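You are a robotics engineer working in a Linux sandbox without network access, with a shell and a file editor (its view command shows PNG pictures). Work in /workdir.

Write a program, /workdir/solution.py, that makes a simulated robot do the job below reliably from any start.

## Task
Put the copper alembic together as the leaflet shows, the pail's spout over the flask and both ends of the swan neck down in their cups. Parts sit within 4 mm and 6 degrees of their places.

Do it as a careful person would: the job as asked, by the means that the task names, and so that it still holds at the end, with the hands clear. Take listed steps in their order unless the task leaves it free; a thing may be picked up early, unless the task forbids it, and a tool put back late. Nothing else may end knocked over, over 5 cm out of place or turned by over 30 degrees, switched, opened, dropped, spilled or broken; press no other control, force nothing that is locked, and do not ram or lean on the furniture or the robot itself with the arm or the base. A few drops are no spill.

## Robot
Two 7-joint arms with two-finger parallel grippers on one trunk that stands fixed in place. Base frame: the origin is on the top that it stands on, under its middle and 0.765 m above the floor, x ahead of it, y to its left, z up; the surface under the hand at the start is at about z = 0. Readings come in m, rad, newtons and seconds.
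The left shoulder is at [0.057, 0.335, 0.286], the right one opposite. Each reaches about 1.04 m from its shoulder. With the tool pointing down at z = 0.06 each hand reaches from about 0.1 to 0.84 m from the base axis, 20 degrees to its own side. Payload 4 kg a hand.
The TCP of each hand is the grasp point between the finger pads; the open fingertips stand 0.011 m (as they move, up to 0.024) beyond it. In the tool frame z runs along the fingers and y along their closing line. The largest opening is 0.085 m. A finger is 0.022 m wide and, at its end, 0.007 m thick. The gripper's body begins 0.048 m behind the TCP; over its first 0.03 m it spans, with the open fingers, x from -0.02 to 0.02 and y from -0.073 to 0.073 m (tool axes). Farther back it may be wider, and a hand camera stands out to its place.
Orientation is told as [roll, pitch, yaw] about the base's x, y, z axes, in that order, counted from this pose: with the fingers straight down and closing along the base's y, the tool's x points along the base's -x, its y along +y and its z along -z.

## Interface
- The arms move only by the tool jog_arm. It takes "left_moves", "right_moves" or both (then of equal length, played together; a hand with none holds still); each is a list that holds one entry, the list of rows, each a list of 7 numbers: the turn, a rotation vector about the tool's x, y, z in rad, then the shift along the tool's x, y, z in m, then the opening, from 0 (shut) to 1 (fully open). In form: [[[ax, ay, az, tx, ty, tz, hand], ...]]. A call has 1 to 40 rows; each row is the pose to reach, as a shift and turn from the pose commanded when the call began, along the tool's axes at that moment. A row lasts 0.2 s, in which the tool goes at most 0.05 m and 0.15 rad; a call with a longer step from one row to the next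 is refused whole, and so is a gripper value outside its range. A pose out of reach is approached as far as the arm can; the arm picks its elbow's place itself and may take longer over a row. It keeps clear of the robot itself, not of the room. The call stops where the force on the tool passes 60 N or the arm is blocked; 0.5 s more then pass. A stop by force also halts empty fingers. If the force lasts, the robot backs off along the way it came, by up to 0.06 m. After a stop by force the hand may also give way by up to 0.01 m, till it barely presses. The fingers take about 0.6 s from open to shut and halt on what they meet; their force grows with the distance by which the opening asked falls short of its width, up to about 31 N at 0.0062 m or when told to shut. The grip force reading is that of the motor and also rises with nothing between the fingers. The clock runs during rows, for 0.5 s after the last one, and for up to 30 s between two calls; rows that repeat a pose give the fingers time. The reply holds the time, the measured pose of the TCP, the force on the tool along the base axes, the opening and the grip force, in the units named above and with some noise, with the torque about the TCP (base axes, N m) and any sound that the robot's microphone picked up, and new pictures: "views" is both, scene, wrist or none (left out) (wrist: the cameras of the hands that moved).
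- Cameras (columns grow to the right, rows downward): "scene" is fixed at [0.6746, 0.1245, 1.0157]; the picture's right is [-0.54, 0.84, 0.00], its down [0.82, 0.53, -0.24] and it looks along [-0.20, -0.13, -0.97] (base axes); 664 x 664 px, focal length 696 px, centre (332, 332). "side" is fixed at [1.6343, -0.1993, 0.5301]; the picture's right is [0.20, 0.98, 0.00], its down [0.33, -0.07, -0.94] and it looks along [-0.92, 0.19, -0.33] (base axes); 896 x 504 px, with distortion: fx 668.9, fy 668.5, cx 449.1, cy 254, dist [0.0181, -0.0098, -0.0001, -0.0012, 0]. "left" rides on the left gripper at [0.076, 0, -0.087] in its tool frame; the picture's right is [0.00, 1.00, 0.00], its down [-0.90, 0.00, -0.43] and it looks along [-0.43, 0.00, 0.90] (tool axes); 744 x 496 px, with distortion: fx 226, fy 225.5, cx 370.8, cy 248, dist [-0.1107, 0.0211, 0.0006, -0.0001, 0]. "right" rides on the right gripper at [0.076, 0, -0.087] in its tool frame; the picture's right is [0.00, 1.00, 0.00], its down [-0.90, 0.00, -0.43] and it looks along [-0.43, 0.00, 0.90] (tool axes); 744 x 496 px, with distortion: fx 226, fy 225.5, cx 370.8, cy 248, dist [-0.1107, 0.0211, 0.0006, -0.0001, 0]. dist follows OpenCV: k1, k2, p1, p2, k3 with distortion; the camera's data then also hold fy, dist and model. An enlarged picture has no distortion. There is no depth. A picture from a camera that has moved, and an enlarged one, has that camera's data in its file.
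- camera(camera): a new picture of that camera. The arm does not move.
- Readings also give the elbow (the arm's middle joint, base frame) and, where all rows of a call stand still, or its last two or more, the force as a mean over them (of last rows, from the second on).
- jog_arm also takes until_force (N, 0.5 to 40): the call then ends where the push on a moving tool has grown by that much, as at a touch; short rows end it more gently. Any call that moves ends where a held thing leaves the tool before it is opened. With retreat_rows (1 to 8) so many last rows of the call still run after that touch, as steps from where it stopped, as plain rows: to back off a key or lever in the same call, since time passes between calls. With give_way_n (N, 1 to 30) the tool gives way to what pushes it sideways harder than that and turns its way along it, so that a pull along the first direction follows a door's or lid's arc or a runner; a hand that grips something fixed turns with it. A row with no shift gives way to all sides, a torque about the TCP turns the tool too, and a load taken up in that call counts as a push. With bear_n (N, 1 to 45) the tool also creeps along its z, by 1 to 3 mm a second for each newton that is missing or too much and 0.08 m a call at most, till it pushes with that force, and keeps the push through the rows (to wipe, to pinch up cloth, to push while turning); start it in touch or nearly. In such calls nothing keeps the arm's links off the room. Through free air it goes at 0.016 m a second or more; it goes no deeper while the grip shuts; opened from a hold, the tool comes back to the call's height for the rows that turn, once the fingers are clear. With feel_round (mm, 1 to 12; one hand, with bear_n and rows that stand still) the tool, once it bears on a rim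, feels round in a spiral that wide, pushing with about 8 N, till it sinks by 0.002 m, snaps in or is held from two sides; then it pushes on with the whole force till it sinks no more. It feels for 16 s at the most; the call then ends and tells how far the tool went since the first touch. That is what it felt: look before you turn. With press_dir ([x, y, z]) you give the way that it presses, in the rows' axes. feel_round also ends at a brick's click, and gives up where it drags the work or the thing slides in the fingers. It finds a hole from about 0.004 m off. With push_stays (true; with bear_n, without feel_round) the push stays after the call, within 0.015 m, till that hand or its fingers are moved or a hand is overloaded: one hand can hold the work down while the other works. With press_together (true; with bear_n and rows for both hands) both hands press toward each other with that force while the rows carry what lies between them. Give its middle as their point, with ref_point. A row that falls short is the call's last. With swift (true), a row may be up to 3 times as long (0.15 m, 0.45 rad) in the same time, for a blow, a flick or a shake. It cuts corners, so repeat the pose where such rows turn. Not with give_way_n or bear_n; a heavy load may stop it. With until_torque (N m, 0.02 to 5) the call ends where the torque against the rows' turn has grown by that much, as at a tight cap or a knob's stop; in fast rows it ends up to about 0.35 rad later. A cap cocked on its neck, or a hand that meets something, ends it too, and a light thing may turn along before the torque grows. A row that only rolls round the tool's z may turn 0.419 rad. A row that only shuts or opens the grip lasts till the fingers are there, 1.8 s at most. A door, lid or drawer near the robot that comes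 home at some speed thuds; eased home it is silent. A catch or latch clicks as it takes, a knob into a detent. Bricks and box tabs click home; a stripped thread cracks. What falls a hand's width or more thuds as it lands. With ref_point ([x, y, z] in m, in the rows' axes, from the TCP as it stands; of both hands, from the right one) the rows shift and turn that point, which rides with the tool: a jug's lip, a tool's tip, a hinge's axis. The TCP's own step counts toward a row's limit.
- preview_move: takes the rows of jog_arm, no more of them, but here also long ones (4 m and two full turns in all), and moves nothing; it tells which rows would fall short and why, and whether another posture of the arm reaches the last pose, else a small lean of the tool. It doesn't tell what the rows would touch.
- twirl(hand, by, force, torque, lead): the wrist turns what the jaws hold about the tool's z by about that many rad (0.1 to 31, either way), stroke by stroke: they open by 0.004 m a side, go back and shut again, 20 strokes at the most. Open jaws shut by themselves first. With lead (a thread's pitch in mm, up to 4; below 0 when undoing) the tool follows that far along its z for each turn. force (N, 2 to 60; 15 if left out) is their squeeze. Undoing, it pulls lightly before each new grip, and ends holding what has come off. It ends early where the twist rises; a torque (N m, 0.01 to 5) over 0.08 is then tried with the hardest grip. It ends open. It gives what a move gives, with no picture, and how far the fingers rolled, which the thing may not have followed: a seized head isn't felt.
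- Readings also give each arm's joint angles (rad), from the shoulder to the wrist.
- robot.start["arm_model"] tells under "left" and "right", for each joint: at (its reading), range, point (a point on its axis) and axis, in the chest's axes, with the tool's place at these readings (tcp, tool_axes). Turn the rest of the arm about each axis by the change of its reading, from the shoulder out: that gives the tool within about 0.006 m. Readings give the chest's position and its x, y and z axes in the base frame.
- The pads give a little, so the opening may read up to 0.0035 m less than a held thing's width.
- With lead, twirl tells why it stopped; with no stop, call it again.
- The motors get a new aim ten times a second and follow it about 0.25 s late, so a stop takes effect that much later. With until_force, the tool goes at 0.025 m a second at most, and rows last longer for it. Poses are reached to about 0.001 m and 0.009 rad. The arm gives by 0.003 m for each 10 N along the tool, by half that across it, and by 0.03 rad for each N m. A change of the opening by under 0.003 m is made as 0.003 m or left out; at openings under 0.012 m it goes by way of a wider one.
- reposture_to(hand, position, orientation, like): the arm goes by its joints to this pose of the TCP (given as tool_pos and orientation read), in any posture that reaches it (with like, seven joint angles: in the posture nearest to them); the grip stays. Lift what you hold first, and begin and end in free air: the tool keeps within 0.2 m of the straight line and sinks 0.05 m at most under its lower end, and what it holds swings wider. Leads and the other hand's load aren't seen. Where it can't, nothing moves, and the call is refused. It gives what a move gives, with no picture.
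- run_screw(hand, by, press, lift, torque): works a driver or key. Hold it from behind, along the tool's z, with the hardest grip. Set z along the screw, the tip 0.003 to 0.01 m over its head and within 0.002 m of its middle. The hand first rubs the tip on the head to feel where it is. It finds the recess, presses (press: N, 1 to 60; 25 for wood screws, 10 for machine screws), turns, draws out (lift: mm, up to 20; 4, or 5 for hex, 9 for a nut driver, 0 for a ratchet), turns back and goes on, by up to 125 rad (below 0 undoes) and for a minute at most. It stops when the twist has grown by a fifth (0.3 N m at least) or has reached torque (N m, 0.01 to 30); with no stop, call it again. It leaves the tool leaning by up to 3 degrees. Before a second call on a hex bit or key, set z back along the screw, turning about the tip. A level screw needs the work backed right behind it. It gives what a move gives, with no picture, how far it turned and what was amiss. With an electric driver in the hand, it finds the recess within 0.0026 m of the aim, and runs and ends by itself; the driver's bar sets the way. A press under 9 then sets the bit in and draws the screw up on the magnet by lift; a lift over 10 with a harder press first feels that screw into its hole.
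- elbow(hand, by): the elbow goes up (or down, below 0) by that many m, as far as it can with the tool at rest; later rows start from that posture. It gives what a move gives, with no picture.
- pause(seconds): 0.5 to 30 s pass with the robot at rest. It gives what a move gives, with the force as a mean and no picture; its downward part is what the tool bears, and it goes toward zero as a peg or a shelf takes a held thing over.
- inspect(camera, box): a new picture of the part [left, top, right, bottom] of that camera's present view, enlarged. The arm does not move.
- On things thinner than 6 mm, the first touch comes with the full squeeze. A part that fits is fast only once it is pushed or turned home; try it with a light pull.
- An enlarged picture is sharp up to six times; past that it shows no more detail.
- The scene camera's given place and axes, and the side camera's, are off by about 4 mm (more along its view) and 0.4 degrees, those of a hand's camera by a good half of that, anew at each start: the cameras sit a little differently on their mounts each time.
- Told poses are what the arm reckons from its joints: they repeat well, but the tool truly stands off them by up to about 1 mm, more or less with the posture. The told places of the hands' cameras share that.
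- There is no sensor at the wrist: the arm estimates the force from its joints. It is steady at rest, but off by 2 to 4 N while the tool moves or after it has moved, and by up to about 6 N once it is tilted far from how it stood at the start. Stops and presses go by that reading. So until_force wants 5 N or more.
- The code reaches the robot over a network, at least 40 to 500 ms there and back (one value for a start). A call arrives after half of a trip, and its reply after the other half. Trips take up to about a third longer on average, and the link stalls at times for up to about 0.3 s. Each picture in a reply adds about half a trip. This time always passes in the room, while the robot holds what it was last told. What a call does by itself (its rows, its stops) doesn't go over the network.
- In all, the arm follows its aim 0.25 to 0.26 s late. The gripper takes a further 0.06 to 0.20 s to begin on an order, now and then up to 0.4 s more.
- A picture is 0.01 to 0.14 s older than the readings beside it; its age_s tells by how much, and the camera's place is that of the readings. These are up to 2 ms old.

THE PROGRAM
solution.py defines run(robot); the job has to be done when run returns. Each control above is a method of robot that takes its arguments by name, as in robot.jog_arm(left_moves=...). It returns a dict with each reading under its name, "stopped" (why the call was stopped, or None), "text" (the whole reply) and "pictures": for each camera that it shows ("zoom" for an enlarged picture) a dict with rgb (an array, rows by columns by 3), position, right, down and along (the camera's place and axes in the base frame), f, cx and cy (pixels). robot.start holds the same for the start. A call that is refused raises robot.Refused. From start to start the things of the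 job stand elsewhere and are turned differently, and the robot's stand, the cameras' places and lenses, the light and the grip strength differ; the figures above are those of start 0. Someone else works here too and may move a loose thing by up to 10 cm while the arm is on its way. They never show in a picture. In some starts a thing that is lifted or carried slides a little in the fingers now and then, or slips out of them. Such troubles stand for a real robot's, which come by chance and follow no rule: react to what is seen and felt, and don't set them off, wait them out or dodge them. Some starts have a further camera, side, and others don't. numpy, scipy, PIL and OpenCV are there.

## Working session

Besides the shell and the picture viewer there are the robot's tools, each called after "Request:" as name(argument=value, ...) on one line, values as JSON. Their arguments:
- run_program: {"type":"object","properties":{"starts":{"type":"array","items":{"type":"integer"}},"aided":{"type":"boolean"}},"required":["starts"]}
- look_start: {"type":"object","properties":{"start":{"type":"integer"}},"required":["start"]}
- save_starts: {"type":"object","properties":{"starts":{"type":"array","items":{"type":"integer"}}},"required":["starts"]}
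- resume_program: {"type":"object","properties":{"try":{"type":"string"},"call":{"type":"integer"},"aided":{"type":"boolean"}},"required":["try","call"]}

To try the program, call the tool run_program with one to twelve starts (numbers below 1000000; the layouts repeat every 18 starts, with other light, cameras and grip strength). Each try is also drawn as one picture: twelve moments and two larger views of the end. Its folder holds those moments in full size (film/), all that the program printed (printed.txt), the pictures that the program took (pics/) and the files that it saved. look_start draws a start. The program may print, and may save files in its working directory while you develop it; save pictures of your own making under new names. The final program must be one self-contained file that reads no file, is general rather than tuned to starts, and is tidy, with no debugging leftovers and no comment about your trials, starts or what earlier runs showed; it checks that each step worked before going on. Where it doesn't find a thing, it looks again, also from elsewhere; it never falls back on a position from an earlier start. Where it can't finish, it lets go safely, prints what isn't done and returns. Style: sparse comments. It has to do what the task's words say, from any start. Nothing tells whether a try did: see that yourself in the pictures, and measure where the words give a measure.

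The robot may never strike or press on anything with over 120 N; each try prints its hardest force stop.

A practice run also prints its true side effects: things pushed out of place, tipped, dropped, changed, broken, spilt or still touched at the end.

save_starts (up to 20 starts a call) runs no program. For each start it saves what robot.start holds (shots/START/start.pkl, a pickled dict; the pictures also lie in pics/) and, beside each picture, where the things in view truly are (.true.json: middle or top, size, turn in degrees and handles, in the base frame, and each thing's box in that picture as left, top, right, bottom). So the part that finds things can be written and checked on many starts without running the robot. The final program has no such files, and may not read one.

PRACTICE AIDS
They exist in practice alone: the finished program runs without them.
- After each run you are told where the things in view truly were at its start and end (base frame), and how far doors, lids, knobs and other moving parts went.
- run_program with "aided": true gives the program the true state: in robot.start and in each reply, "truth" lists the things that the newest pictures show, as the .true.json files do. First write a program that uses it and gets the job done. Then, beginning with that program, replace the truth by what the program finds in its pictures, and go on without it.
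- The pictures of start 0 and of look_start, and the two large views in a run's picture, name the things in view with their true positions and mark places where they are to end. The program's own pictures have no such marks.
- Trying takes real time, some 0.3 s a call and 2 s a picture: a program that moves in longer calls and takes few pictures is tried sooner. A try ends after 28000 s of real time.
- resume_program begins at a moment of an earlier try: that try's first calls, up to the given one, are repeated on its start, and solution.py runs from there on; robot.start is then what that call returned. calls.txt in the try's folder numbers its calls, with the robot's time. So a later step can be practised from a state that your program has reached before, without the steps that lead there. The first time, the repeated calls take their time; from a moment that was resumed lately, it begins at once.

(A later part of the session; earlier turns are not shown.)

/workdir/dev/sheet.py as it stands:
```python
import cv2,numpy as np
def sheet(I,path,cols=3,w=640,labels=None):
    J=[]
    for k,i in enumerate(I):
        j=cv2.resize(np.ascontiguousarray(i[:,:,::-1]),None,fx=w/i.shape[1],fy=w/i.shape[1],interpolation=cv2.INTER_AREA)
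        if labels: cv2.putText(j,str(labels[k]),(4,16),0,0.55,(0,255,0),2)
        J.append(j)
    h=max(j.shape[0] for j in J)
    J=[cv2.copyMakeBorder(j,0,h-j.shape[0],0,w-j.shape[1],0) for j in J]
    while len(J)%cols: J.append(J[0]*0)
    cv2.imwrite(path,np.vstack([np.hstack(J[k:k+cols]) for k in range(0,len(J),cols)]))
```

```bash
cd /workdir; cat src/70_table.py
```

```text
# ---------------------------------------------------------------- what is on the table, and how to handle it

FURNITURE = "stand", "tray", "second_tray", "leaflet"
TILTS = np.radians([0, 10, 20, 30, 40, 50, -10, -20, -30])
HEADINGS = np.radians(range(0, 360, 15))


@dataclass
class Plan:
    name: str
    arm: Arm
    width: float          # of the part between the pads
    held: Pose            # the part in the tool's frame
    away: Pose            # where the tool is clear of the part, in that frame
    stance: Pose = None   # how the part is turned at its new place
    spot: Pose = None     # that place, unless it is the seat

    @property
    def load(self):
        return self.held.out(skin(self.name, 6 * MM))

    @property
    def pinch(self):
        """The point of the part between the pads."""
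        return self.held.into((fingertip(self.width) - 7 * MM) * UP)

    @property
    def result(self):
        """How the part comes to rest on its spot."""
        place = self.spot @ self.stance
        return Pose(self.spot.p, leaning(place.R, 0)) if place.lean < rocking(self.name) + 0.1 else place

    def tool(self, pose, above=0.0):
        """Where the TCP is with the part at that pose, or so high over it."""
        return (pose @ self.held.inv()).moved(above * UP)


def standing_grasps(name, pose):
    """Ways to take a part at its grip: the pose of the TCP, the shift that leads away from it, and the width."""
    part = PARTS[name]
    rise = max(height_of(name) - (part.grip - 40) * MM, 0.06) * pose.R[:, 2]
    for heading in (0, np.pi) if name == "neck" else HEADINGS - pose.yaw:
        for tilt in TILTS:
            tips = max(part.grip - 7, part.floor + 7 * abs(np.sin(tilt)) + 4 * (1 - np.cos(tilt)))
            R = attitude(heading, tilt)
            tcp = (tips + 6 * np.cos(tilt)) * MM * UP - R[:, 2] * (fingertip(part.width * MM) - 6 * MM)
            yield pose @ Pose(tcp, R), rise, part.width * MM


def pinches(name, pose):
    """Where the pads can close on a fallen part, and along which line: across it, or from end to end."""
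    for hold in PARTS[name].holds:
        axis = pose.R @ turn([0, np.radians(hold.slant), 0]) @ UP
        for closing in (turn(roll * axis) @ unit(np.cross(UP, axis)) for roll in np.radians(range(-90, 90, 18))):
            if abs(closing[2]) < 0.65:
                yield pose.out([hold.aside * MM, 0, hold.height * MM]), closing, hold.width * MM
    if height_of(name) < OPEN - 9 * MM:
        axis, points = pose.R[:, 2], skin(name, 3 * MM)
        rim = min(points[np.abs(points[:, 2] - end) < MM, 1].max() for end in (0, height_of(name)))
        yield pose.out(middle_of(name)) + (rim - 3 * MM) * unit(UP - axis[2] * axis), axis, height_of(name)


def skew_pinches(name, pose):
    """Less sure ones, for tight places: wherever the pads meet the part at two nearly opposite points."""
    points = pose.out(skin(name, 3 * MM))
    for closing in (unit(bearing(angle) + rise * UP) for angle in HEADINGS[:12] for rise in (0, 0.35, -0.35)):
        along = points @ closing
        near, far = (points[np.abs(along - end) < 0.5 * MM].mean(0) for end in (along.min(), along.max()))
        if np.linalg.norm(np.cross(far - near, closing)) < 16 * MM and np.ptp(along) < OPEN - 9 * MM:
            yield (near + far) / 2, closing, np.ptp(along)


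def fallen_grasps(name, pose, room, kind):
    """The same for a part that lies; the fingertips keep just off the ground, here and wherever it is laid down."""
    points = pose.out(skin(name, 3 * MM))
    for middle, closing, width in kind(name, pose):
        upward = unit(UP - closing[2] * closing)
        hand = fingers(width + 2 * MM)
        corners = np.array([(x, y * (width / 2 + gap), fingertip(width))
                            for x in (0.011, -0.011) for y in (1, -1) for gap in (3 * MM, 13 * MM)])
        for y in (closing, -closing):
            for tilt in np.radians(range(-45, 70, 5)):
                z = -turn(tilt * y) @ upward
                tool = Pose(middle - (fingertip(width) - 9 * MM) * z, np.stack([np.cross(y, z), y, z], 1))
                below = points[:, 2].min() + 2 * MM - tool.out(corners)[:, 2].min()
                tool = tool.moved(max(room.lift(tool.out(corners), 2 * MM), below) * upward)
                overlap, inside = np.max((middle - tool.out(corners)) @ upward), tool.into(points)
                if overlap > 2.5 * MM and not any(block.contains(inside).any() for block in hand):
                    yield tool, -0.065 * z, width


def leaning(R, lean):
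    """The attitude after a turn about a level axis that leaves this lean."""
    return turn(unit(np.cross(UP, R[:, 2])) * (lean - Pose(R=R).lean)) @ R


def rocking(name):
    """A lean from which a part safely rocks back onto its foot."""
    return np.arcsin(24 * MM / height_of(name))


class Table:
    """The poses of the things by name, and how far the parts have got."""

    def __init__(self, things=(), flowers=None):
        self.things, self.flowers = dict(things), flowers
        self.placed, self.seated = set(), set()   # let go on their seats; seen to sit right
        self.unsure = {}                          # placed but not seen since, in the stand's frame

    def remaining(self):
        return [name for name in PARTS if name not in self.seated]

    def missing(self):
        return [name for name in PARTS if name not in self.things]

    def ghosts(self):
        return {name: self.things["stand"] @ pose for name, pose in self.unsure.items() if "stand" in self.things}

    def room(self, *without):
        things = self.ghosts() | self.things
        return Room({name: pose for name, pose in things.items() if name not in without}, self.flowers)

    def screens(self, *without):
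        return [(SHAPES[name], pose) for name, pose in self.things.items() if name not in without]

    def trays(self):
        return [pose for name, pose in self.things.items() if SHAPES[name] is TRAY]

    def floor(self, point):
        return 8 * MM * any(np.all(np.abs(tray.into(point)[:2]) < [0.12, 0.15]) for tray in self.trays())

    def ground(self, point):
        return max(self.floor(point), 18 * MM * np.all(np.abs(self.things["stand"].into(point)[:2]) < [0.127, 0.057]))

    def cover(self, name):
        """The topmost of the parts that have been placed over this one's seat, or None."""
        for other in list(PARTS)[:list(PARTS).index(name):-1]:
            if other in self.placed:
                points = self.things[other].out(skin(other, 8 * MM)) - self.seat(name).p
                if np.hypot(*points.T[:2]).min() < 0.012:
                    return self.cover(other) or other

    def seat(self, name):
        """Where the part belongs, given where the things under it were last seen."""
        part = PARTS[name]
        seat = Pose(self.things[part.base].p).spun(self.things["stand"].yaw) @ Pose(np.array(part.seat) * MM)
        if name == "neck":
            first, second = self.things["helmet"].p, self.things["coil"].p
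            seat = Pose([*(first + second)[:2] / 2, seat.p[2]]).spun(np.arctan2(*(second - first)[1::-1]))
        return seat

    def leads(self, name, relief):
        if name in FURNITURE or name == "neck":
            stances = [Pose(12 * MM * UP * (name == "neck")).spun(angle) for angle in np.radians(range(0, 360, 2))]
        else:
            stances = [Pose(), Pose(8 * MM * UP)]
        leads = []
        for score, pose in relief.candidates(body_of(name), stances, 50):
            if len(stances) == 2:
                pose.p[2] = self.floor(pose.p)
            leads.append(Lead(name, pose, score, relief.views))
        return sorted((lead for lead in leads if lead.views), key=lambda lead: -lead.score * lead.tint ** 0.5)

    def lying_neck(self, relief):
        """Where the neck seems to lie on its side, if anywhere. It is too thin to stand out as a newcomer."""
        room, leads = self.room("rack"), []
        for lean in (np.pi / 2, -np.pi / 2):
            ways = [way.moved(7 * MM * UP) for way in stances("neck", turn([lean, 0, 0]), np.radians(range(0, 360, 3)))]
            for score, pose in relief.candidates(SHAPES["neck"], ways, 10):
                leads.append(Lead("neck", pose, score, relief.views))
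        leads = [lead for lead in leads if lead.views and room.taken(lead.points) < 0.35 and lead.merit > 0.85]
        return [lead.pose.out(middle_of("neck")) for lead in sorted(leads, key=lambda lead: -lead.merit)[:1]]

    def fit(self, name, spot, views):
        """The best fit of a part to close pictures of a place, however it stands or lies there."""
        part, room, pivot, body = PARTS[name], self.room(name, "rack"), middle_of(name), body_of(name)
        shell = np.vstack([piece.skin(5 * MM) for piece in body])
        wide, near = disc(40, 2.5, [0, 4, 8, 13, 18, 22]) * MM, disc(5.1, 1, range(-6, 7)) * MM
        swings = 0.08 * disc(1.5, 1, [-1, 0, 1] if name == "neck" else [0])

        def possible(pose, slack):
            points = pose.out(shell)
            lowest = points[points[:, 2].argmin()]
            nested = name in self.placed and apart(pose, self.things[name])[0] < 8 * MM
            return (np.linalg.norm((pose.out(pivot) - spot)[:2]) < 0.06 and (nested or room.sunk(points) < 0.25)
                    and lowest[2] > self.ground(lowest) - slack and room.lift(points, 6 * MM) > 0
                    and likeness(views, name, pose) > 0.01)

        def ranked(pieces, poses, shifts, blur=0.6 * MM):
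            fits = [probe(views, pieces, pose, shifts, blur) for pose in poses]
            return [fit.pose for fit in sorted(fits, key=lambda fit: -fit.evidence)]

        def judged(pieces, start):
            pose = refine(views, pieces, start, FREE, (2, 1.5, 1, 0.6), pivot).pose
            singles = [refine([view], pieces, pose, [MM] * 3 + [0] * 3, (1.5, 1, 0.6)) for view in views]
            seen = np.array([single.seen for single in singles])
            evidence = seen @ [single.evidence for single in singles] / max(seen.sum(), 2)
            return Fit(pose, evidence * possible(pose, 5 * MM))

        def swung(pose, share):
            return ranked(body, (pose @ Pose(pivot, turn(share * swing)) @ Pose(-pivot) for swing in swings), near)

        def best(starts):
            return max((judged(body, start) for start in starts), key=lambda fit: fit.evidence).pose

        guesses = ranked(body, (stance.moved(spot * [1, 1, 0]) for stance in attitudes(name)), wide, 1.2 * MM)
        guesses = islice((swung(guess, 1)[0] for guess in guesses if possible(guess, 9 * MM)), 24)
        pose = best(ranked(body, guesses, near)[:10] + [self.things.get(name, Pose(spot * [1, 1, 0]))])
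        pose = best(swung(pose, 0.5)[:4] + [pose])
        if name == "coil":   # its windings look the same from both ends, and turning them looks like shifting them
            ends = (ranked(SHAPES[name], map(end.spun, HEADINGS), near)[0] for end in (pose, pose @ END_FOR_END))
            pose = max(ends, key=lambda end: refine(views, SHAPES[name][::2], end, FREE / 4, pivot=pivot).evidence)
        elif part.mark and name != "neck":
            pose = swivel(views, part.mark, SHAPES[name], pose, np.radians(np.arange(0, 360 / part.ways, 4)))
        return judged(SHAPES[name], pose)

    def search(self, names, relief, bar):
        """Places the things one by one, the surest first, as long as their merit passes the bar."""
        leads = {name: self.leads(name, relief) for name in names}
        while leads:
            room = self.room("rack")
            for view in relief.views:
                view.screens[1:] = self.screens()
            free = ([lead for lead in row if room.taken(lead.points) < 0.15][:3] for row in leads.values())
            best = max(sum(free, []), key=lambda lead: lead.merit, default=None)
            if best is None or best.merit < bar:
                return
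            self.things[best.name] = best.pose
            self.unsure.pop(best.name, None)
            del leads[best.name]

    def plans(self, arms, name, goals, kind=pinches):
        """For each goal that can be had, a spot (None for the seat) with a choice of stances:
        the arm, grip and stance that keep the part in view and leave most room, both where it is and there."""
        pose, room = self.things[name], self.room(name)

        def cost(arm, tool, opening, away, rise):
            tilt, roll = np.arcsin(tool.R[2, :2])
            if abs(roll) > 0.8 or not (arm.posture(tool @ away) and arm.posture(tool.moved(rise * UP))):
                return np.inf
            slant = 0.5 * tilt ** 2 - 0.15 * min(tilt, 0) + 4 * roll ** 4
            return room.strain(arm, tool, hand_points(min(opening, OPEN))) + slant

        def blindness(arm, tool):
            sight = tool.out(np.linspace(arm.lens.p, 0.4 * arm.lens.p, 14))
            return room.lift(sight, 6 * MM) and hidden(pose.out(skin(name, 0.02)), sight[0], self.screens(name)).mean()

        @cache
        def open_to(arm, tool, away):
            return room.has_way(arm, arm.rest, tool @ away, hand_points(OPEN))

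        def passable(plan, tool, there, rise):
            body = np.vstack([hand_points(plan.width), plan.load])
            return (open_to(plan.arm, tool, plan.away) and open_to(plan.arm, there, plan.away)
                    and room.has_way(plan.arm, tool, there.moved(rise * UP), body))

        grasps = fallen_grasps(name, pose, room, kind) if pose.lean > FALLEN else standing_grasps(name, pose)
        picks = [(cost(arm, tool, width + 12 * MM, Pose(away @ tool.R), 0.07) - 0.5 * arm.sign * pose.p[1]
                  + blindness(arm, tool), tool, Plan(name, arm, width, tool.inv() @ pose, Pose(away @ tool.R)))
                 for tool, away, width in grasps for arm in arms]
        picks = sorted((pick for pick in picks if pick[0] < np.inf), key=lambda pick: pick[0])
        for spot, choice in goals:
            place, rise = (spot, 0.03) if spot else (self.seat(name), PARTS[name].depth * MM + 0.06)
            best, least = None, np.inf
            for first, tool, plan in picks:
                if first >= least or plan.tool(place @ choice[0]).R[2, 2] > -0.2:
                    continue
                for stance in choice:
                    there = plan.tool(place @ stance)
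                    total = first + 0.05 * apart(tool, there)[1]
                    if total < least:
                        total += cost(plan.arm, there, plan.width + 7 * MM, plan.away, rise)
                    if total < least and (pose.lean < FALLEN or passable(plan, tool, there, rise)):
                        best, least = replace(plan, stance=stance, spot=spot), total
            if best:
                yield best

    def free_spots(self, name):
        """Level places in and between the trays where the part can stand, the roomiest first."""
        room, points = self.room(name), skin(name, 8 * MM)
        inside = [(x, y, 0) for x in (-0.08, 0.08) for y in (-0.11, 0.11)]
        corners = np.vstack([tray.out(inside) for tray in self.trays()])
        hull = cv2.convexHull(np.float32(corners[:, :2]))
        others = np.array([pose.p for other, pose in self.things.items() if other in PARTS and other != name])
        spots = []
        for x in np.arange(corners[:, 0].min(), corners[:, 0].max(), 0.02):
            for y in np.arange(corners[:, 1].min(), corners[:, 1].max(), 0.02):
                spot = np.array([x, y, self.floor([x, y, 0])])
                if cv2.pointPolygonTest(hull, (x, y), False) > 0 and room.lift(points + spot, 0.02) < 0.021:
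                    spots.append(spot)
        spots.sort(key=lambda spot: 0.1 * np.linalg.norm(spot - self.things[name].p)
                   - min(np.linalg.norm((others - spot)[:, :2], axis=1).min(), 0.16))
        kept = []
        for spot in spots:
            if all(np.linalg.norm(spot - other.p) > 0.075 for other in kept):
                kept.append(Pose(spot))
        return kept

    def shifts(self, arms, name):
        """Plans that stand the part on a free spot. A fallen one may be let go leaning a little, to rock upright."""
        pose = self.things[name]
        leans, spots = np.linspace(0, rocking(name), 3 if pose.lean > FALLEN else 1), self.free_spots(name)
        yield from self.plans(arms, name, ((spot, stances(name, leaning(pose.R, lean), HEADINGS))
                                           for lean in leans for spot in spots))

    def turns(self, arms, name, kind):
        """Plans that lay a fallen part down elsewhere, turned another way; on its side if it stands on its head."""
        pose, room, points = self.things[name], self.room(name), skin(name, 8 * MM)
        if pose.lean < 2.8:
            choices = [[way] for way in stances(name, pose.R, HEADINGS[::3])]
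        else:
            choices = [stances(name, turn([np.pi / 2, 0, 0]) @ turn(spin * UP), HEADINGS[::2]) for spin in HEADINGS]
        goals = ((spot, [way for way in choice if room.lift((spot @ way).out(points), 0.01) < 0.012])
                 for spot in self.free_spots(name) for choice in choices if apart(spot @ choice[0], pose)[0] > 0.02)
        yield from self.plans(arms, name, (goal for goal in goals if goal[1]), kind)

    def advance(self, arms, name):
        """The plan that seats a part, or first stands it up; None if there is no room for that."""
        if name != "neck" and self.things[name].lean > FALLEN:
            return next(self.shifts(arms, name), None)
        ways = [Pose().spun(angle) for angle in np.linspace(0, 2 * np.pi, PARTS[name].ways, False)]
        return next(self.plans(arms, name, [(None, ways)]), None)

    def detour(self, arms, name):
        """A move of a neighbour, or of the part itself, after which the part can advance; else any move of the part."""
        loose = [other for other in PARTS if other in self.things and other not in (*self.placed, name, "neck")]
        loose.sort(key=lambda other: apart(self.things[name], self.things[other])[0])
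        options = [self.shifts(arms, other) for other in loose[:3]]
        if self.things[name].lean > FALLEN:
            options = [self.turns(arms, name, pinches), *options, self.turns(arms, name, skew_pinches)]
        elif name != "neck":
            options.append(self.shifts(arms, name))
        anyhow = None
        for plan in (plan for plans in options for plan in islice(plans, 24)):
            if Table({**self.things, plan.name: plan.result}, self.flowers).advance(arms, name):
                return plan
            anyhow = anyhow or (plan.name == name and plan)
        if anyhow:
            return anyhow
        raise Trouble(f"there is no room to handle the {name}")
```

```bash
cd /workdir; ls runs/043_start144 runs/043_start144/film; cat runs/043_start144/printed.txt; echo; cat runs/043_start152/printed.txt; ls runs/043_start144/pics | wc -l
```

```text
runs/043_start144:
calls.txt
film
film.png
pics
printed.txt
solution.py

runs/043_start144/film:
00_0s.png
01_35s.png
02_87s.png
03_148s.png
04_248s.png
05_389s.png
06_553s.png
07_848s.png
08_990s.png
09_1160s.png
10_1446s.png
11_1692s.png
Setback: the right arm did not arrive (stopped in row 1 (right hand): the held thing left the tool; the commanded pose is now the measured one).
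Setback: the column is not to be seen.
Setback: the column is not to be seen.
Setback: the column is not to be seen.
Setback: the column is not to be seen.
Setback: the column is not to be seen.
Setback: the column is not where it was.
Setback: the column is not to be seen.
Not in place: column, helmet, flask, pail, coil, neck.

Setback: the right arm did not arrive (stopped in row 11 (right hand): the held thing left the tool; the commanded pose is now the measured one).
Setback: the brazier is not where it was.
Setback: the neck is not where it was.
The alembic is put together.
312
```

View /workdir/runs/043_start144/film.png

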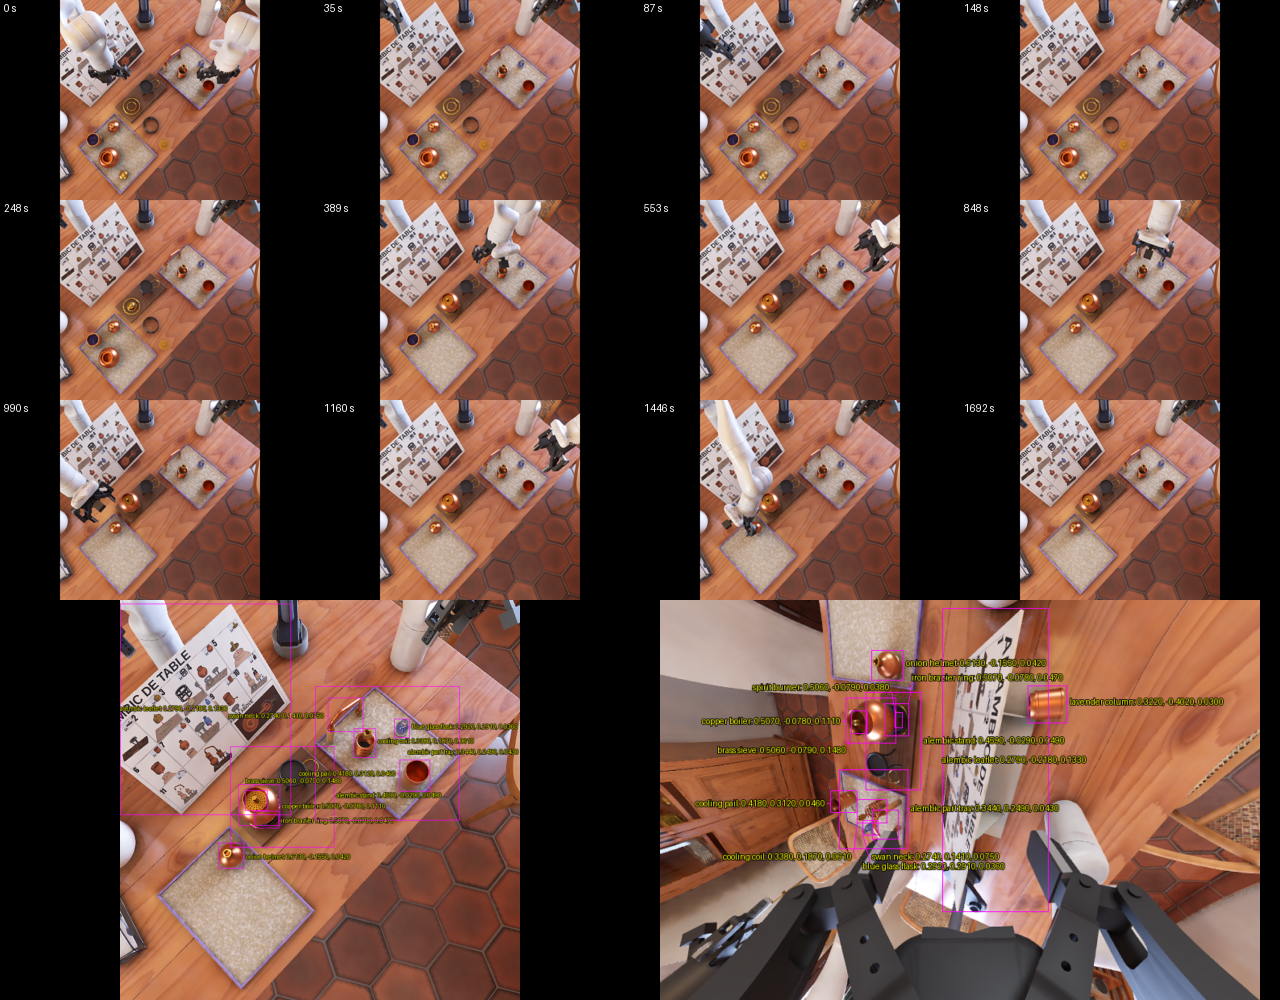

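View /workdir/runs/043_start152/film.png

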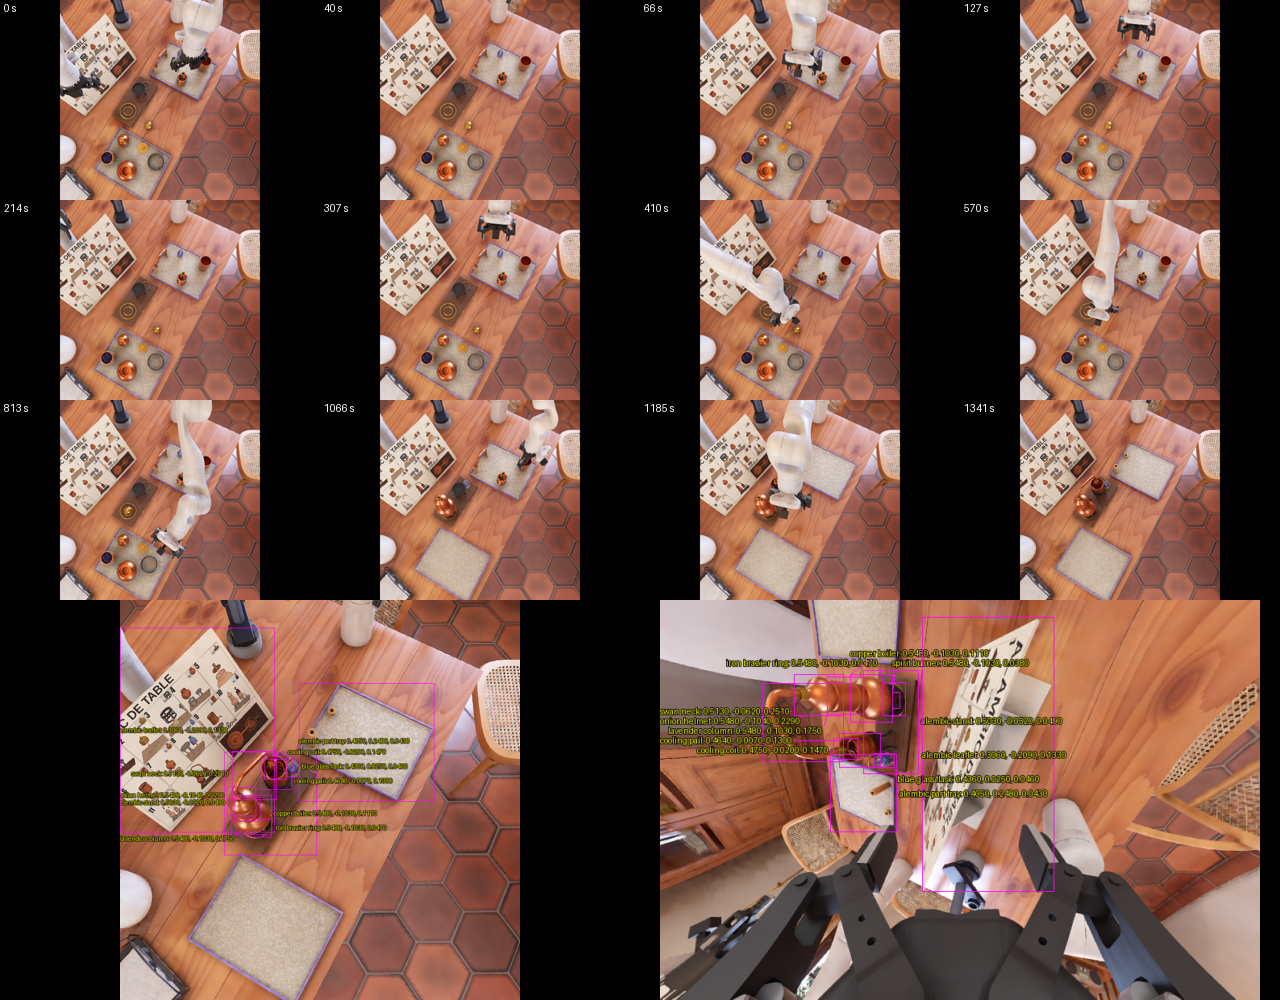

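```bash
cd /workdir; cut -c1-150 runs/043_start152/calls.txt | sed -n 60,260p | awk '{print}' | head -220 | cut -c1-110
```

```text
60 140.3 s jog_arm
61 143.6 s jog_arm
62 145.1 s reposture_to
63 146.6 s reposture_to
64 149.1 s jog_arm
65 151.8 s jog_arm
66 153.7 s reposture_to
67 156.3 s jog_arm
68 156.6 s inspect
69 188.7 s jog_arm
70 191.7 s jog_arm
71 191.8 s inspect
72 193.4 s jog_arm
73 196.8 s jog_arm
74 196.9 s inspect
75 198.5 s jog_arm
76 201.8 s jog_arm
77 203.1 s jog_arm
78 204.6 s jog_arm
79 206.2 s jog_arm
80 208.1 s jog_arm
81 211.0 s jog_arm
82 214.1 s jog_arm
83 214.2 s camera
84 217.4 s jog_arm
85 219.1 s reposture_to
86 220.8 s reposture_to
87 223.9 s jog_arm
88 225.5 s reposture_to
89 227.0 s reposture_to
90 230.2 s jog_arm
91 232.2 s reposture_to
92 232.4 s camera
93 236.8 s jog_arm
94 237.0 s camera
95 239.9 s jog_arm
96 241.6 s reposture_to
97 241.8 s camera
98 244.5 s jog_arm
99 246.3 s reposture_to
100 246.5 s camera
101 249.3 s jog_arm
102 249.4 s camera
103 252.9 s jog_arm
104 256.2 s jog_arm
105 257.8 s reposture_to
106 259.3 s reposture_to
107 261.8 s jog_arm
108 263.6 s reposture_to
109 266.2 s jog_arm
110 268.1 s reposture_to
111 270.7 s jog_arm
112 270.9 s camera
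113 289.9 s jog_arm
114 292.4 s jog_arm
115 292.6 s inspect
116 297.3 s jog_arm
117 299.2 s reposture_to
118 302.1 s jog_arm
119 302.2 s inspect
120 305.0 s jog_arm
121 307.0 s reposture_to
122 307.1 s inspect
123 309.8 s jog_arm
124 311.8 s reposture_to
125 312.0 s inspect
126 314.8 s jog_arm
127 314.9 s inspect
128 318.4 s jog_arm
129 321.6 s jog_arm
130 323.2 s reposture_to
131 324.9 s reposture_to
132 327.5 s jog_arm
133 329.3 s reposture_to
134 332.0 s jog_arm
135 333.9 s reposture_to
136 336.7 s jog_arm
137 336.8 s inspect
138 365.7 s jog_arm
139 365.9 s inspect
140 369.5 s jog_arm
141 371.3 s reposture_to
142 373.4 s reposture_to
143 375.6 s reposture_to
144 377.4 s reposture_to
145 377.6 s inspect
146 381.1 s jog_arm
147 383.4 s reposture_to
148 385.5 s reposture_to
149 388.9 s jog_arm
150 390.9 s reposture_to
151 392.8 s reposture_to
152 394.9 s reposture_to
153 397.1 s reposture_to
154 397.3 s inspect
155 409.7 s jog_arm
156 411.9 s reposture_to
157 413.8 s reposture_to
158 413.9 s inspect
159 417.6 s jog_arm
160 419.7 s reposture_to
161 422.1 s reposture_to
162 424.2 s reposture_to
163 424.4 s inspect
164 427.9 s jog_arm
165 430.1 s reposture_to
166 432.2 s reposture_to
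167 435.7 s jog_arm
168 437.7 s reposture_to
169 439.9 s reposture_to
170 442.1 s reposture_to
171 444.4 s reposture_to
172 444.5 s inspect
173 460.9 s jog_arm
174 461.0 s inspect
175 462.6 s jog_arm
176 466.1 s jog_arm
177 466.2 s inspect
178 468.0 s jog_arm
179 470.8 s jog_arm
180 472.9 s jog_arm
181 474.8 s reposture_to
182 476.9 s jog_arm
183 479.2 s jog_arm
184 480.2 s jog_arm
185 480.4 s inspect
186 481.9 s jog_arm
187 483.3 s jog_arm
188 485.2 s jog_arm
189 487.0 s jog_arm
190 488.6 s jog_arm
191 491.6 s jog_arm
192 493.7 s jog_arm
193 495.8 s jog_arm
194 498.5 s jog_arm
195 500.3 s reposture_to
196 500.4 s inspect
197 504.6 s jog_arm
198 508.3 s jog_arm
199 509.9 s reposture_to
200 511.4 s reposture_to
201 514.7 s jog_arm
202 516.8 s reposture_to
203 518.8 s reposture_to
204 522.7 s jog_arm
205 522.8 s inspect
206 526.3 s jog_arm
207 528.6 s jog_arm
208 530.6 s reposture_to
209 532.7 s reposture_to
210 535.1 s jog_arm
211 537.2 s reposture_to
212 539.4 s reposture_to
213 542.8 s jog_arm
214 543.0 s inspect
215 554.8 s jog_arm
216 557.8 s jog_arm
217 559.8 s reposture_to
218 560.0 s inspect
219 561.5 s jog_arm
220 564.9 s jog_arm
221 565.1 s inspect
222 566.9 s jog_arm
223 570.2 s jog_arm
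224 572.6 s jog_arm
225 572.8 s inspect
226 574.9 s jog_arm
227 575.1 s inspect
228 577.4 s jog_arm
229 578.5 s jog_arm
230 578.6 s inspect
231 580.2 s jog_arm
232 581.6 s jog_arm
233 583.1 s jog_arm
234 584.8 s jog_arm
235 586.4 s jog_arm
236 586.5 s inspect
237 590.3 s jog_arm
238 593.2 s jog_arm
239 596.0 s jog_arm
240 597.6 s reposture_to
241 599.2 s reposture_to
242 601.8 s jog_arm
243 604.2 s jog_arm
244 606.7 s jog_arm
245 609.4 s jog_arm
246 609.5 s inspect
247 613.4 s jog_arm
248 615.8 s jog_arm
249 618.2 s jog_arm
250 620.9 s jog_arm
251 623.2 s jog_arm
252 625.0 s reposture_to
253 627.2 s jog_arm
254 629.5 s jog_arm
255 631.7 s jog_arm
256 634.7 s jog_arm
257 634.9 s inspect
258 636.2 s jog_arm
259 639.5 s jog_arm
260 639.6 s inspect
```

```bash
cd /workdir; cat src/40_arm.py src/50_room.py; cat dev/s2.py; cat build.sh
```

```text
# ---------------------------------------------------------------- the arms

OPEN = 0.085
TOLD_ZERO = np.diag([-1.0, 1.0, -1.0])
FINGERS_DOWN = np.diag([1.0, -1.0, -1.0])
UPPER_ARM, FOREARM, WRIST = 0.4208, 0.3143, 0.3097


class Trouble(Exception):
    """A step did not work out."""


class NoWay(Trouble):
    """An arm cannot get there."""


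def attitude(heading, tilt=0.0):
    """Fingers down and the camera toward the heading; the tilt swings the fingertips that way."""
    return turn(heading * UP) @ turn([0, -tilt, 0]) @ FINGERS_DOWN


def fingertip(width):
    """How far the fingertips stand beyond the TCP at this opening."""
    return np.sqrt(0.0575 ** 2 - (width / 2 - 0.0057) ** 2) - 0.0328


def fingers(width):
    def link(side, start, end, broad, thick):
        (y, z), (dy, dz) = np.add(start, end) / 2, np.subtract(end, start)
        return Block((0, side * y, z), (broad, thick, np.hypot(dy, dz) / 2), (-side * np.arctan2(dy, dz), 0, 0))

    half, tip = width / 2 / MM, fingertip(width) / MM
    palm = [Block((0, 0, -87), (19, 37, 25)), Block((0, 0, -55), (18, 19, 7))]
    return palm + [link(side, *shape) for side in (1, -1) for shape in (
        ((half + 3.4, tip - 38), (half + 3.4, tip), 11, 3.4),
        ((half + 10, tip - 40), (half + 9, tip - 8), 7.5, 3),
        ((half + 2, tip - 45), (half + 26, tip - 51), 13.5, 6),
        ((13, -77), (half + 8, tip - 46), 19.5, 6),
        ((58 + 0.12 * half, -68 - 0.53 * half), (half + 25, tip - 46), 13.5, 6.5))]


HAND_BODY = np.vstack([piece.skin(14 * MM) for piece in (
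    Turned([(0, -200), (45, -200), (40, -150), (38, -100), (0, -100)]), Block((70, 0, -114), (33, 15, 21)),
    Block((-47, 0, -117), (13, 16, 22)), Block((55, 0, -185), (25, 45, 15)))])


@cache
def hand_points(width):
    pieces = fingers(width)
    return np.vstack([HAND_BODY] + [piece.skin(7 * MM if piece.half[1] < 4 * MM else 14 * MM) for piece in pieces])


def pad_edges(width):
    """The edges of the finger pads that the hand's own camera sees."""
    lines = np.array([[(11, 1.75, -36), (11, 1.75, -8)], [(11, 6.8, -36), (11, 6.8, -8)],
                      [(-11, 0.2, -36), (-11, 0.2, -8)], [(11, 2.3, -37.9), (11, 6.4, -37.9)],
                      [(-4, 0.25, 0), (4, 0.25, 0)], [(9, 1.7, -0.6), (9, 5.8, -0.6)]])
    lines = lines + np.array([0, width / 2, fingertip(width)]) / MM
    return [Tube(line * [1, side, 1], 0) for line in lines for side in (1, -1)]


class Arm:
    def __init__(self, robot, side):
        self.robot, self.side = robot, side
        self.sign = 1 if side == "left" else -1
        self.shoulder = np.array([0.06, 0.33 * self.sign, 0.286])
        self.rest = Pose((0.27, 0.3 * self.sign, 0.38),
                         turn(-0.35 * self.sign * bearing(0.6 * self.sign)) @ attitude(0.6 * self.sign))
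        self.others = np.vstack([np.linspace(self.rest.out(-WRIST * UP), self.rest.p, 7),   # the hand, column and mast
                                 np.linspace(self.shoulder - 0.25 * UP, self.shoulder + 0.15 * UP, 7),
                                 np.linspace((-0.08, 0, 0), (-0.08, 0, 0.7), 9)]) * [1, -1, 1]
        self.opening, self.halt = OPEN, ""
        self.read(robot.start)
        self.aim = self.pose
        self.whole = robot.start["pictures"][side]
        self.lens = self.pose.inv() @ View(self.whole).camera

    def read(self, reply):
        def told(name):
            return np.array(reply[f"{self.side}_{name}"])

        self.pose = Pose(told("tool_pos"), Rotation.from_euler("xyz", told("orientation")).as_matrix() @ TOLD_ZERO)
        self.width, self.joints = float(told("gripper_width")), told("joint angles")

    def posture(self, pose):
        """The joint angles with the elbow up and the middle line of the links; None if out of easy reach
        or too near the rest of the robot."""
        wrist = pose.p - WRIST * pose.R[:, 2]
        x, y, z = wrist - self.shoulder
        span, out, azimuth = np.linalg.norm([x, y, z]), np.hypot(x, y), np.arctan2(y, x)
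        if not (0.27 < span < 0.728 and out > 0.12 and x > -0.1 and wrist[2] < 0.77):
            return None
        bend = np.arccos((span ** 2 - UPPER_ARM ** 2 - FOREARM ** 2) / (2 * UPPER_ARM * FOREARM))
        droop = np.arctan2(out, z) - np.arctan2(FOREARM * np.sin(bend), UPPER_ARM + FOREARM * np.cos(bend))
        along = bearing(azimuth) * np.sin(droop + bend) + UP * np.cos(droop + bend)
        across = bearing(azimuth + np.pi / 2)
        m = np.array([np.cross(across, along), across, along]) @ pose.R
        joints = np.array([-azimuth, droop, 0, bend, np.arctan2(m[1, 2], m[0, 2]), np.arccos(m[2, 2]),
                           np.arctan2(-m[2, 1], m[2, 0])]) * [self.sign, 1, 1, 1, self.sign, 1, self.sign]
        if not (0.25 < joints[5] < 1.95 and abs(joints[4]) < 2.0 and abs(joints[6]) < 2.7):
            return None
        line = np.vstack([np.linspace(wrist - FOREARM * along, wrist, 9), np.linspace(wrist, pose.p, 10)[1:]])
        return (joints, line[:12]) if np.linalg.norm(line[:, None] - self.others, axis=2).min() > 0.21 else None

    def line(self, start, goal, shares):
        """Poses between two others; the hand turns the way round that its wrist allows."""
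        ends = []
        for pose in (start, goal):
            swing = unit(np.cross(-UP, pose.R[:, 2])) * np.arccos(np.clip(-pose.R[2, 2], -1, 1))
            outward = np.arctan2(*(pose.p - self.shoulder)[1::-1])
            heading = outward + wrap(Pose(R=turn(-swing) @ pose.R).yaw - outward)
            ends.append(np.r_[pose.p, turn(-heading * UP) @ swing, heading])
        return [Pose(x[:3], turn(x[6] * UP) @ turn(x[3:6]) @ FINGERS_DOWN)
                for x in ends[0] + np.outer(shares, ends[1] - ends[0])]

    def jog(self, poses, **stops):
        """Goes through the poses, one to a row. Tells whether it got to the end."""
        for first in range(0, len(poses), 40):
            start, chunk = self.aim, poses[first:first + 40]
            rows = [[float(x) for x in (*turn_of(step.R), *step.p, self.opening / OPEN)]
                    for step in (start.inv() @ pose for pose in chunk)]
            reply = self.robot.jog_arm(**{f"{self.side}_moves": [rows]}, views="none", **stops)
            self.read(reply)
            self.aim, way = chunk[-1], chunk[-1].p - start.p
            self.halt = reply["stopped"] or ("out of reach" if "out of reach" in reply["text"] else "")
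            if "on the row's line" in self.halt:
                self.aim = start.toward(self.aim, (self.pose.p - start.p) @ way / (way @ way))
            elif self.halt:
                self.aim = self.pose
            if self.halt or max(apart(self.pose, self.aim) / [8 * MM, 0.05]) > 1:
                return False
        return True

    def paced(self, poses, step):
        """Rows along a chain of poses, easing in and out."""
        times = np.cumsum([0] + [max(apart(a, b) / [step, 0.12]) + 1e-6 for a, b in zip(poses, poses[1:])])
        share = np.linspace(0, 1, int(1.5 * times[-1]) + 3)[1:]
        places = np.interp((3 - 2 * share) * share ** 2 * times[-1], times, np.arange(len(poses))) - 1e-9
        return [poses[int(at)].toward(poses[int(at) + 1], at % 1) for at in places]

    def go(self, goal, step=0.03, **stops):
        return self.jog(self.paced(self.line(self.aim, goal, np.linspace(0, 1, 9)), step), **stops)

    def follow(self, legs, step):
        """Goes up, across and down. The elbow sinks aside as the arm moves, so a long way is made in stages:
        the lower the upper arm, the shorter."""
        rise, across, descent = legs
        care = np.interp(max(self.posture(pose)[0][1] for pose in across[1:]), (0.7, 1.0), (1, 2.5))
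        count = int(care * max(sum(map(apart, across, across[1:])) / [0.4, 1.3])) + 1
        cuts = np.linspace(0, len(across) - 1, count + 1).astype(int)
        stages = [[across[first:last + 1]] for first, last in zip(cuts, cuts[1:])]
        stages[0].insert(0, rise)
        stages[-1].append(descent)
        for stage in stages:
            rows = [row for leg in stage if max(apart(leg[0], leg[-1])) > 0.3 * MM for row in self.paced(leg, step)]
            if not self.jog(rows):
                kind = NoWay if self.halt == "out of reach" else Trouble
                raise kind(f"the {self.side} arm did not arrive ({self.halt or 'it fell short'})")
            self.straighten()

    def grip(self, opening):
        self.opening = min(opening, OPEN)
        self.jog([self.aim] * 3)

    def withdraw(self, shift):
        """Eases the fingers off what they hold, draws back and opens."""
        if self.opening == 0:
            self.grip(self.width + 7 * MM)
        self.go(self.aim.moved(shift))
        self.grip(OPEN)

    def straighten(self, step=0.5):
        """Brings the elbow back up, where the plans expect it, in steps so small that the tool hardly strays.
        This also clears what error the relative moves have gathered."""
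        posture, goal = self.posture(self.aim), self.aim
        if posture is None:
            return
        drift = np.abs(posture[0] - self.joints).max()
        for left in range(int(drift / step) + (drift > 0.35 or apart(self.pose, goal)[0] > 1.6 * MM), 0, -1):
            joints = self.joints + (posture[0] - self.joints) / left
            try:
                self.read(self.robot.reposture_to(
                    hand=self.side, position=goal.p.tolist(), like=joints.tolist(),
                    orientation=Rotation.from_matrix(goal.R @ TOLD_ZERO).as_euler("xyz").tolist()))
            except self.robot.Refused:
                return

    def unwind(self):
        """From any start to the rest pose: up, in toward the shoulder, and the camera to the outside."""
        start = self.pose
        high = np.r_[start.p[:2], max(start.p[2], self.rest.p[2] - 0.02)]
        for goal in (high, self.rest.p):
            self.jog(self.paced([self.aim, Pose(goal, self.aim.R)], 0.03))
        twist = -self.sign * self.joints[6]
        self.jog([self.aim @ Pose(R=turn(twist * share * UP)) for share in np.linspace(0, 1, 16)[1:]])
        self.go(self.rest)
        self.straighten(np.inf)

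    def overview(self):
        picture = self.robot.camera(camera=self.side)["pictures"][self.side]
        return View(picture, self.pose @ self.lens, [(fingers(self.width), self.pose)])

    def view(self, points, screens=()):
        """An enlarged picture from the hand's camera that takes in the points."""
        camera = self.pose @ self.lens
        whole = View(self.whole, camera)
        pixels = np.clip(whole.project(points), 0, whole.size)
        middle = (pixels.min(0) + pixels.max(0)) / 2
        half = np.maximum(np.ptp(pixels, axis=0) / 2 + 8, whole.size / 12)
        box = np.clip([middle - half, middle + half], 0, whole.size).astype(int).ravel().tolist()
        picture = self.robot.inspect(camera=self.side, box=box)["pictures"]["zoom"]
        return View(picture, camera, [(fingers(self.width), self.pose), *screens])

    def calibrate(self):
        """Finds how the camera really sits on the hand, from where it sees the finger pads."""
        edges = pad_edges(self.width)
        view = self.view(self.pose.out(np.vstack([edge.core for edge in edges]) * [2, 1.2, 1]))
        view.screens, view.camera = [], self.lens
        pose = slide(view, edges, slide(view, edges, Pose(), 15 * MM, np.eye(3)), 3 * MM, np.eye(3))
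        fit = refine([view], edges, pose, [3 * MM] * 3 + [0.004] * 3, (0.8, 0.6, 0.4))
        if fit.evidence > 1:
            self.lens = fit.pose.inv() @ self.lens


# ---------------------------------------------------------------- room to move

class Room:
    """What stands on the table, as heights within growing distances of each spot."""
    CORNER, CELL, CELLS = np.array([-0.1, -0.8]), 2 * MM, np.array([620, 800])
    RINGS = np.array([0, 2, 4, 6, 10, 14, 20, 28, 38, 50, 66, 90]) * MM
    LINK = 0.05
    BUNCH = [0.17, 0.26, 0.45, 0.52], [0.09, 0.16, 0.15, 0.0]

    def __init__(self, things, flowers):
        self.flowers = flowers
        layer = np.zeros(self.CELLS, np.float32)
        for name, pose in things.items():
            points = pose.out(skin(name, 1.8 * MM))
            np.maximum.at(layer, self.cells(points), points[:, 2])
        layers = []
        for growth in np.rint(np.diff(self.RINGS) / self.CELL).astype(int):
            layer = cv2.dilate(layer, cv2.getStructuringElement(cv2.MORPH_ELLIPSE, (2 * growth + 1,) * 2))
            layers.append(layer)
        self.heights = np.dstack(layers)

    def cells(self, points):
        return tuple(np.clip((points[:, :2] - self.CORNER) / self.CELL, 0, self.CELLS - 1).astype(int).T)

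    def clearance(self, points):
        over = np.maximum(points[:, 2:] - self.heights[self.cells(points)], 0)
        return np.hypot(self.RINGS[:-1] + MM, over).min(1)

    def taken(self, points):
        """The share of a thing's ground that others stand on."""
        return np.mean(self.heights[(*self.cells(points), 0)] > points[:, 2].min() + 7 * MM)

    def sunk(self, points):
        """The share of a thing that would lie inside others."""
        return np.mean(self.heights[(*self.cells(points), 0)] > points[:, 2] + 7 * MM)

    def off_flowers(self, points):
        if self.flowers is None:
            return np.ones(len(points))
        aside = np.linalg.norm(points[:, :2] - self.flowers, axis=1) - np.interp(points[:, 2], *self.BUNCH)
        return np.maximum(aside, points[:, 2] - self.BUNCH[0][-1])

    def strain(self, arm, pose, body):
        """How hard a pose is on the arm and how little room it leaves around the points that ride on the tool."""
        posture = arm.posture(pose)
        if posture is None:
            return np.inf
        points, (joints, links) = pose.out(body), posture
        wanted = 4 * MM + 0.1 * np.linalg.norm(body, axis=1)
        room = np.r_[np.minimum(self.clearance(points) / wanted, self.off_flowers(points) / 0.03),
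                     (np.minimum(self.clearance(links), self.off_flowers(links)) - self.LINK) / 0.03]
        if room.min() < 0.2:
            return np.inf
        lack = np.maximum(1 - room, 0) ** 2
        return 4 * lack.max() + 0.3 * lack.sum() + 0.04 * joints[6] ** 2 + 0.03 / joints[3] ** 2

    def lift(self, points, margin):
        """How far the points have to rise to keep the margin."""
        layer = np.searchsorted(self.RINGS[1:], margin - 1e-6)
        return max(0.0, (self.heights[(*self.cells(points), layer)] + margin - points[:, 2]).max())

    def way(self, arm, start, goal, body, lowest=0.0):
        """Legs of poses to the goal: straight up, across like a string drawn over all that is there, and down."""
        length, angle = apart(start, goal)
        shares = np.linspace(0, 1, int(max(length / 0.012, angle / 0.06)) + 3)
        aside = unit(np.cross(UP, goal.p - start.p)) * np.sin(np.pi * shares)[:, None]
        line = arm.line(start, goal, shares)
        for margin, gap, height in dict.fromkeys([(0.02, 0.02, lowest), (0.02, 0.02, 0.0), (0.01, 0.0, 0.0)]):
            for bow in (0, 0.05, -0.05, 0.1, -0.1, 0.17, -0.17, 0.25, -0.25):
                poses = [pose.moved(bow * shift) for pose, shift in zip(line, aside)]
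                lifts = taut([max(self.lift(pose.out(body), margin), height - pose.p[2],
                                  self.lift(pose.out(np.outer([-0.24, -0.28, -WRIST], UP)), margin + 0.046))
                              for pose in poses])
                poses = [pose.moved(lift * UP) for pose, lift in zip(poses, lifts)]
                if all(self.passes(arm, pose, body, gap) for pose in poses[1:]):
                    return [start, poses[0]], poses, [poses[-1], goal]
        raise NoWay(f"the {arm.side} arm has no clear way")

    def has_way(self, arm, start, goal, body):
        try:
            return bool(self.way(arm, start, goal, body))
        except NoWay:
            return False

    def passes(self, arm, pose, body, gap):
        posture = arm.posture(pose)
        return (posture is not None and self.off_flowers(pose.out(body)).min() > gap
                and min(self.off_flowers(posture[1]).min(), self.clearance(posture[1]).min()) > self.LINK + gap / 2)


def taut(heights):
    """The line of a string drawn over evenly spaced heights."""
    held = [0]
    while held[-1] < len(heights) - 1:
        ahead = np.array(heights[held[-1] + 1:]) - heights[held[-1]]
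        held.append(held[-1] + 1 + int(np.argmax(ahead / np.arange(1, len(ahead) + 1))))
    return np.interp(np.arange(len(heights)), held, np.array(heights)[held])


import sys,glob,cv2
from sheet import sheet
run,a,b=sys.argv[1],int(sys.argv[2]),int(sys.argv[3])
F=[f for f in sorted(glob.glob(f'/workdir/dev/data/{run}/pics/*.png'),key=lambda f:int(f.split('/')[-1].split('_')[0])) if not f.split('/')[-1].startswith('000')]
C=[l.split() for l in open(f'/workdir/dev/data/{run}/calls.txt')]; C=[c for c in C if c[3] in('inspect','camera')]
assert len(C)==len(F),(len(C),len(F))
S=[(f,c) for f,c in zip(F,C) if a<=int(c[0])<=b]
sheet([cv2.imread(f)[:,:,::-1] for f,c in S],'/workdir/view/s1.png',int(sys.argv[4]) if len(sys.argv)>4 else 6,int(sys.argv[5]) if len(sys.argv)>5 else 260,[c[0] for f,c in S])
#!/bin/bash
cd /workdir; cat src/*.py > solution.py; for f in "$@"; do cat dev/$f.py >> solution.py; done; python -c "import ast;ast.parse(open('/workdir/solution.py').read())"
```

```bash
cd /workdir/dev; python s2.py 043_start152 236 420 6 260; cd ..; python -c "
from PIL import Image; print(Image.open('view/s1.png').size)"
```

```text
(1560, 1225)
```

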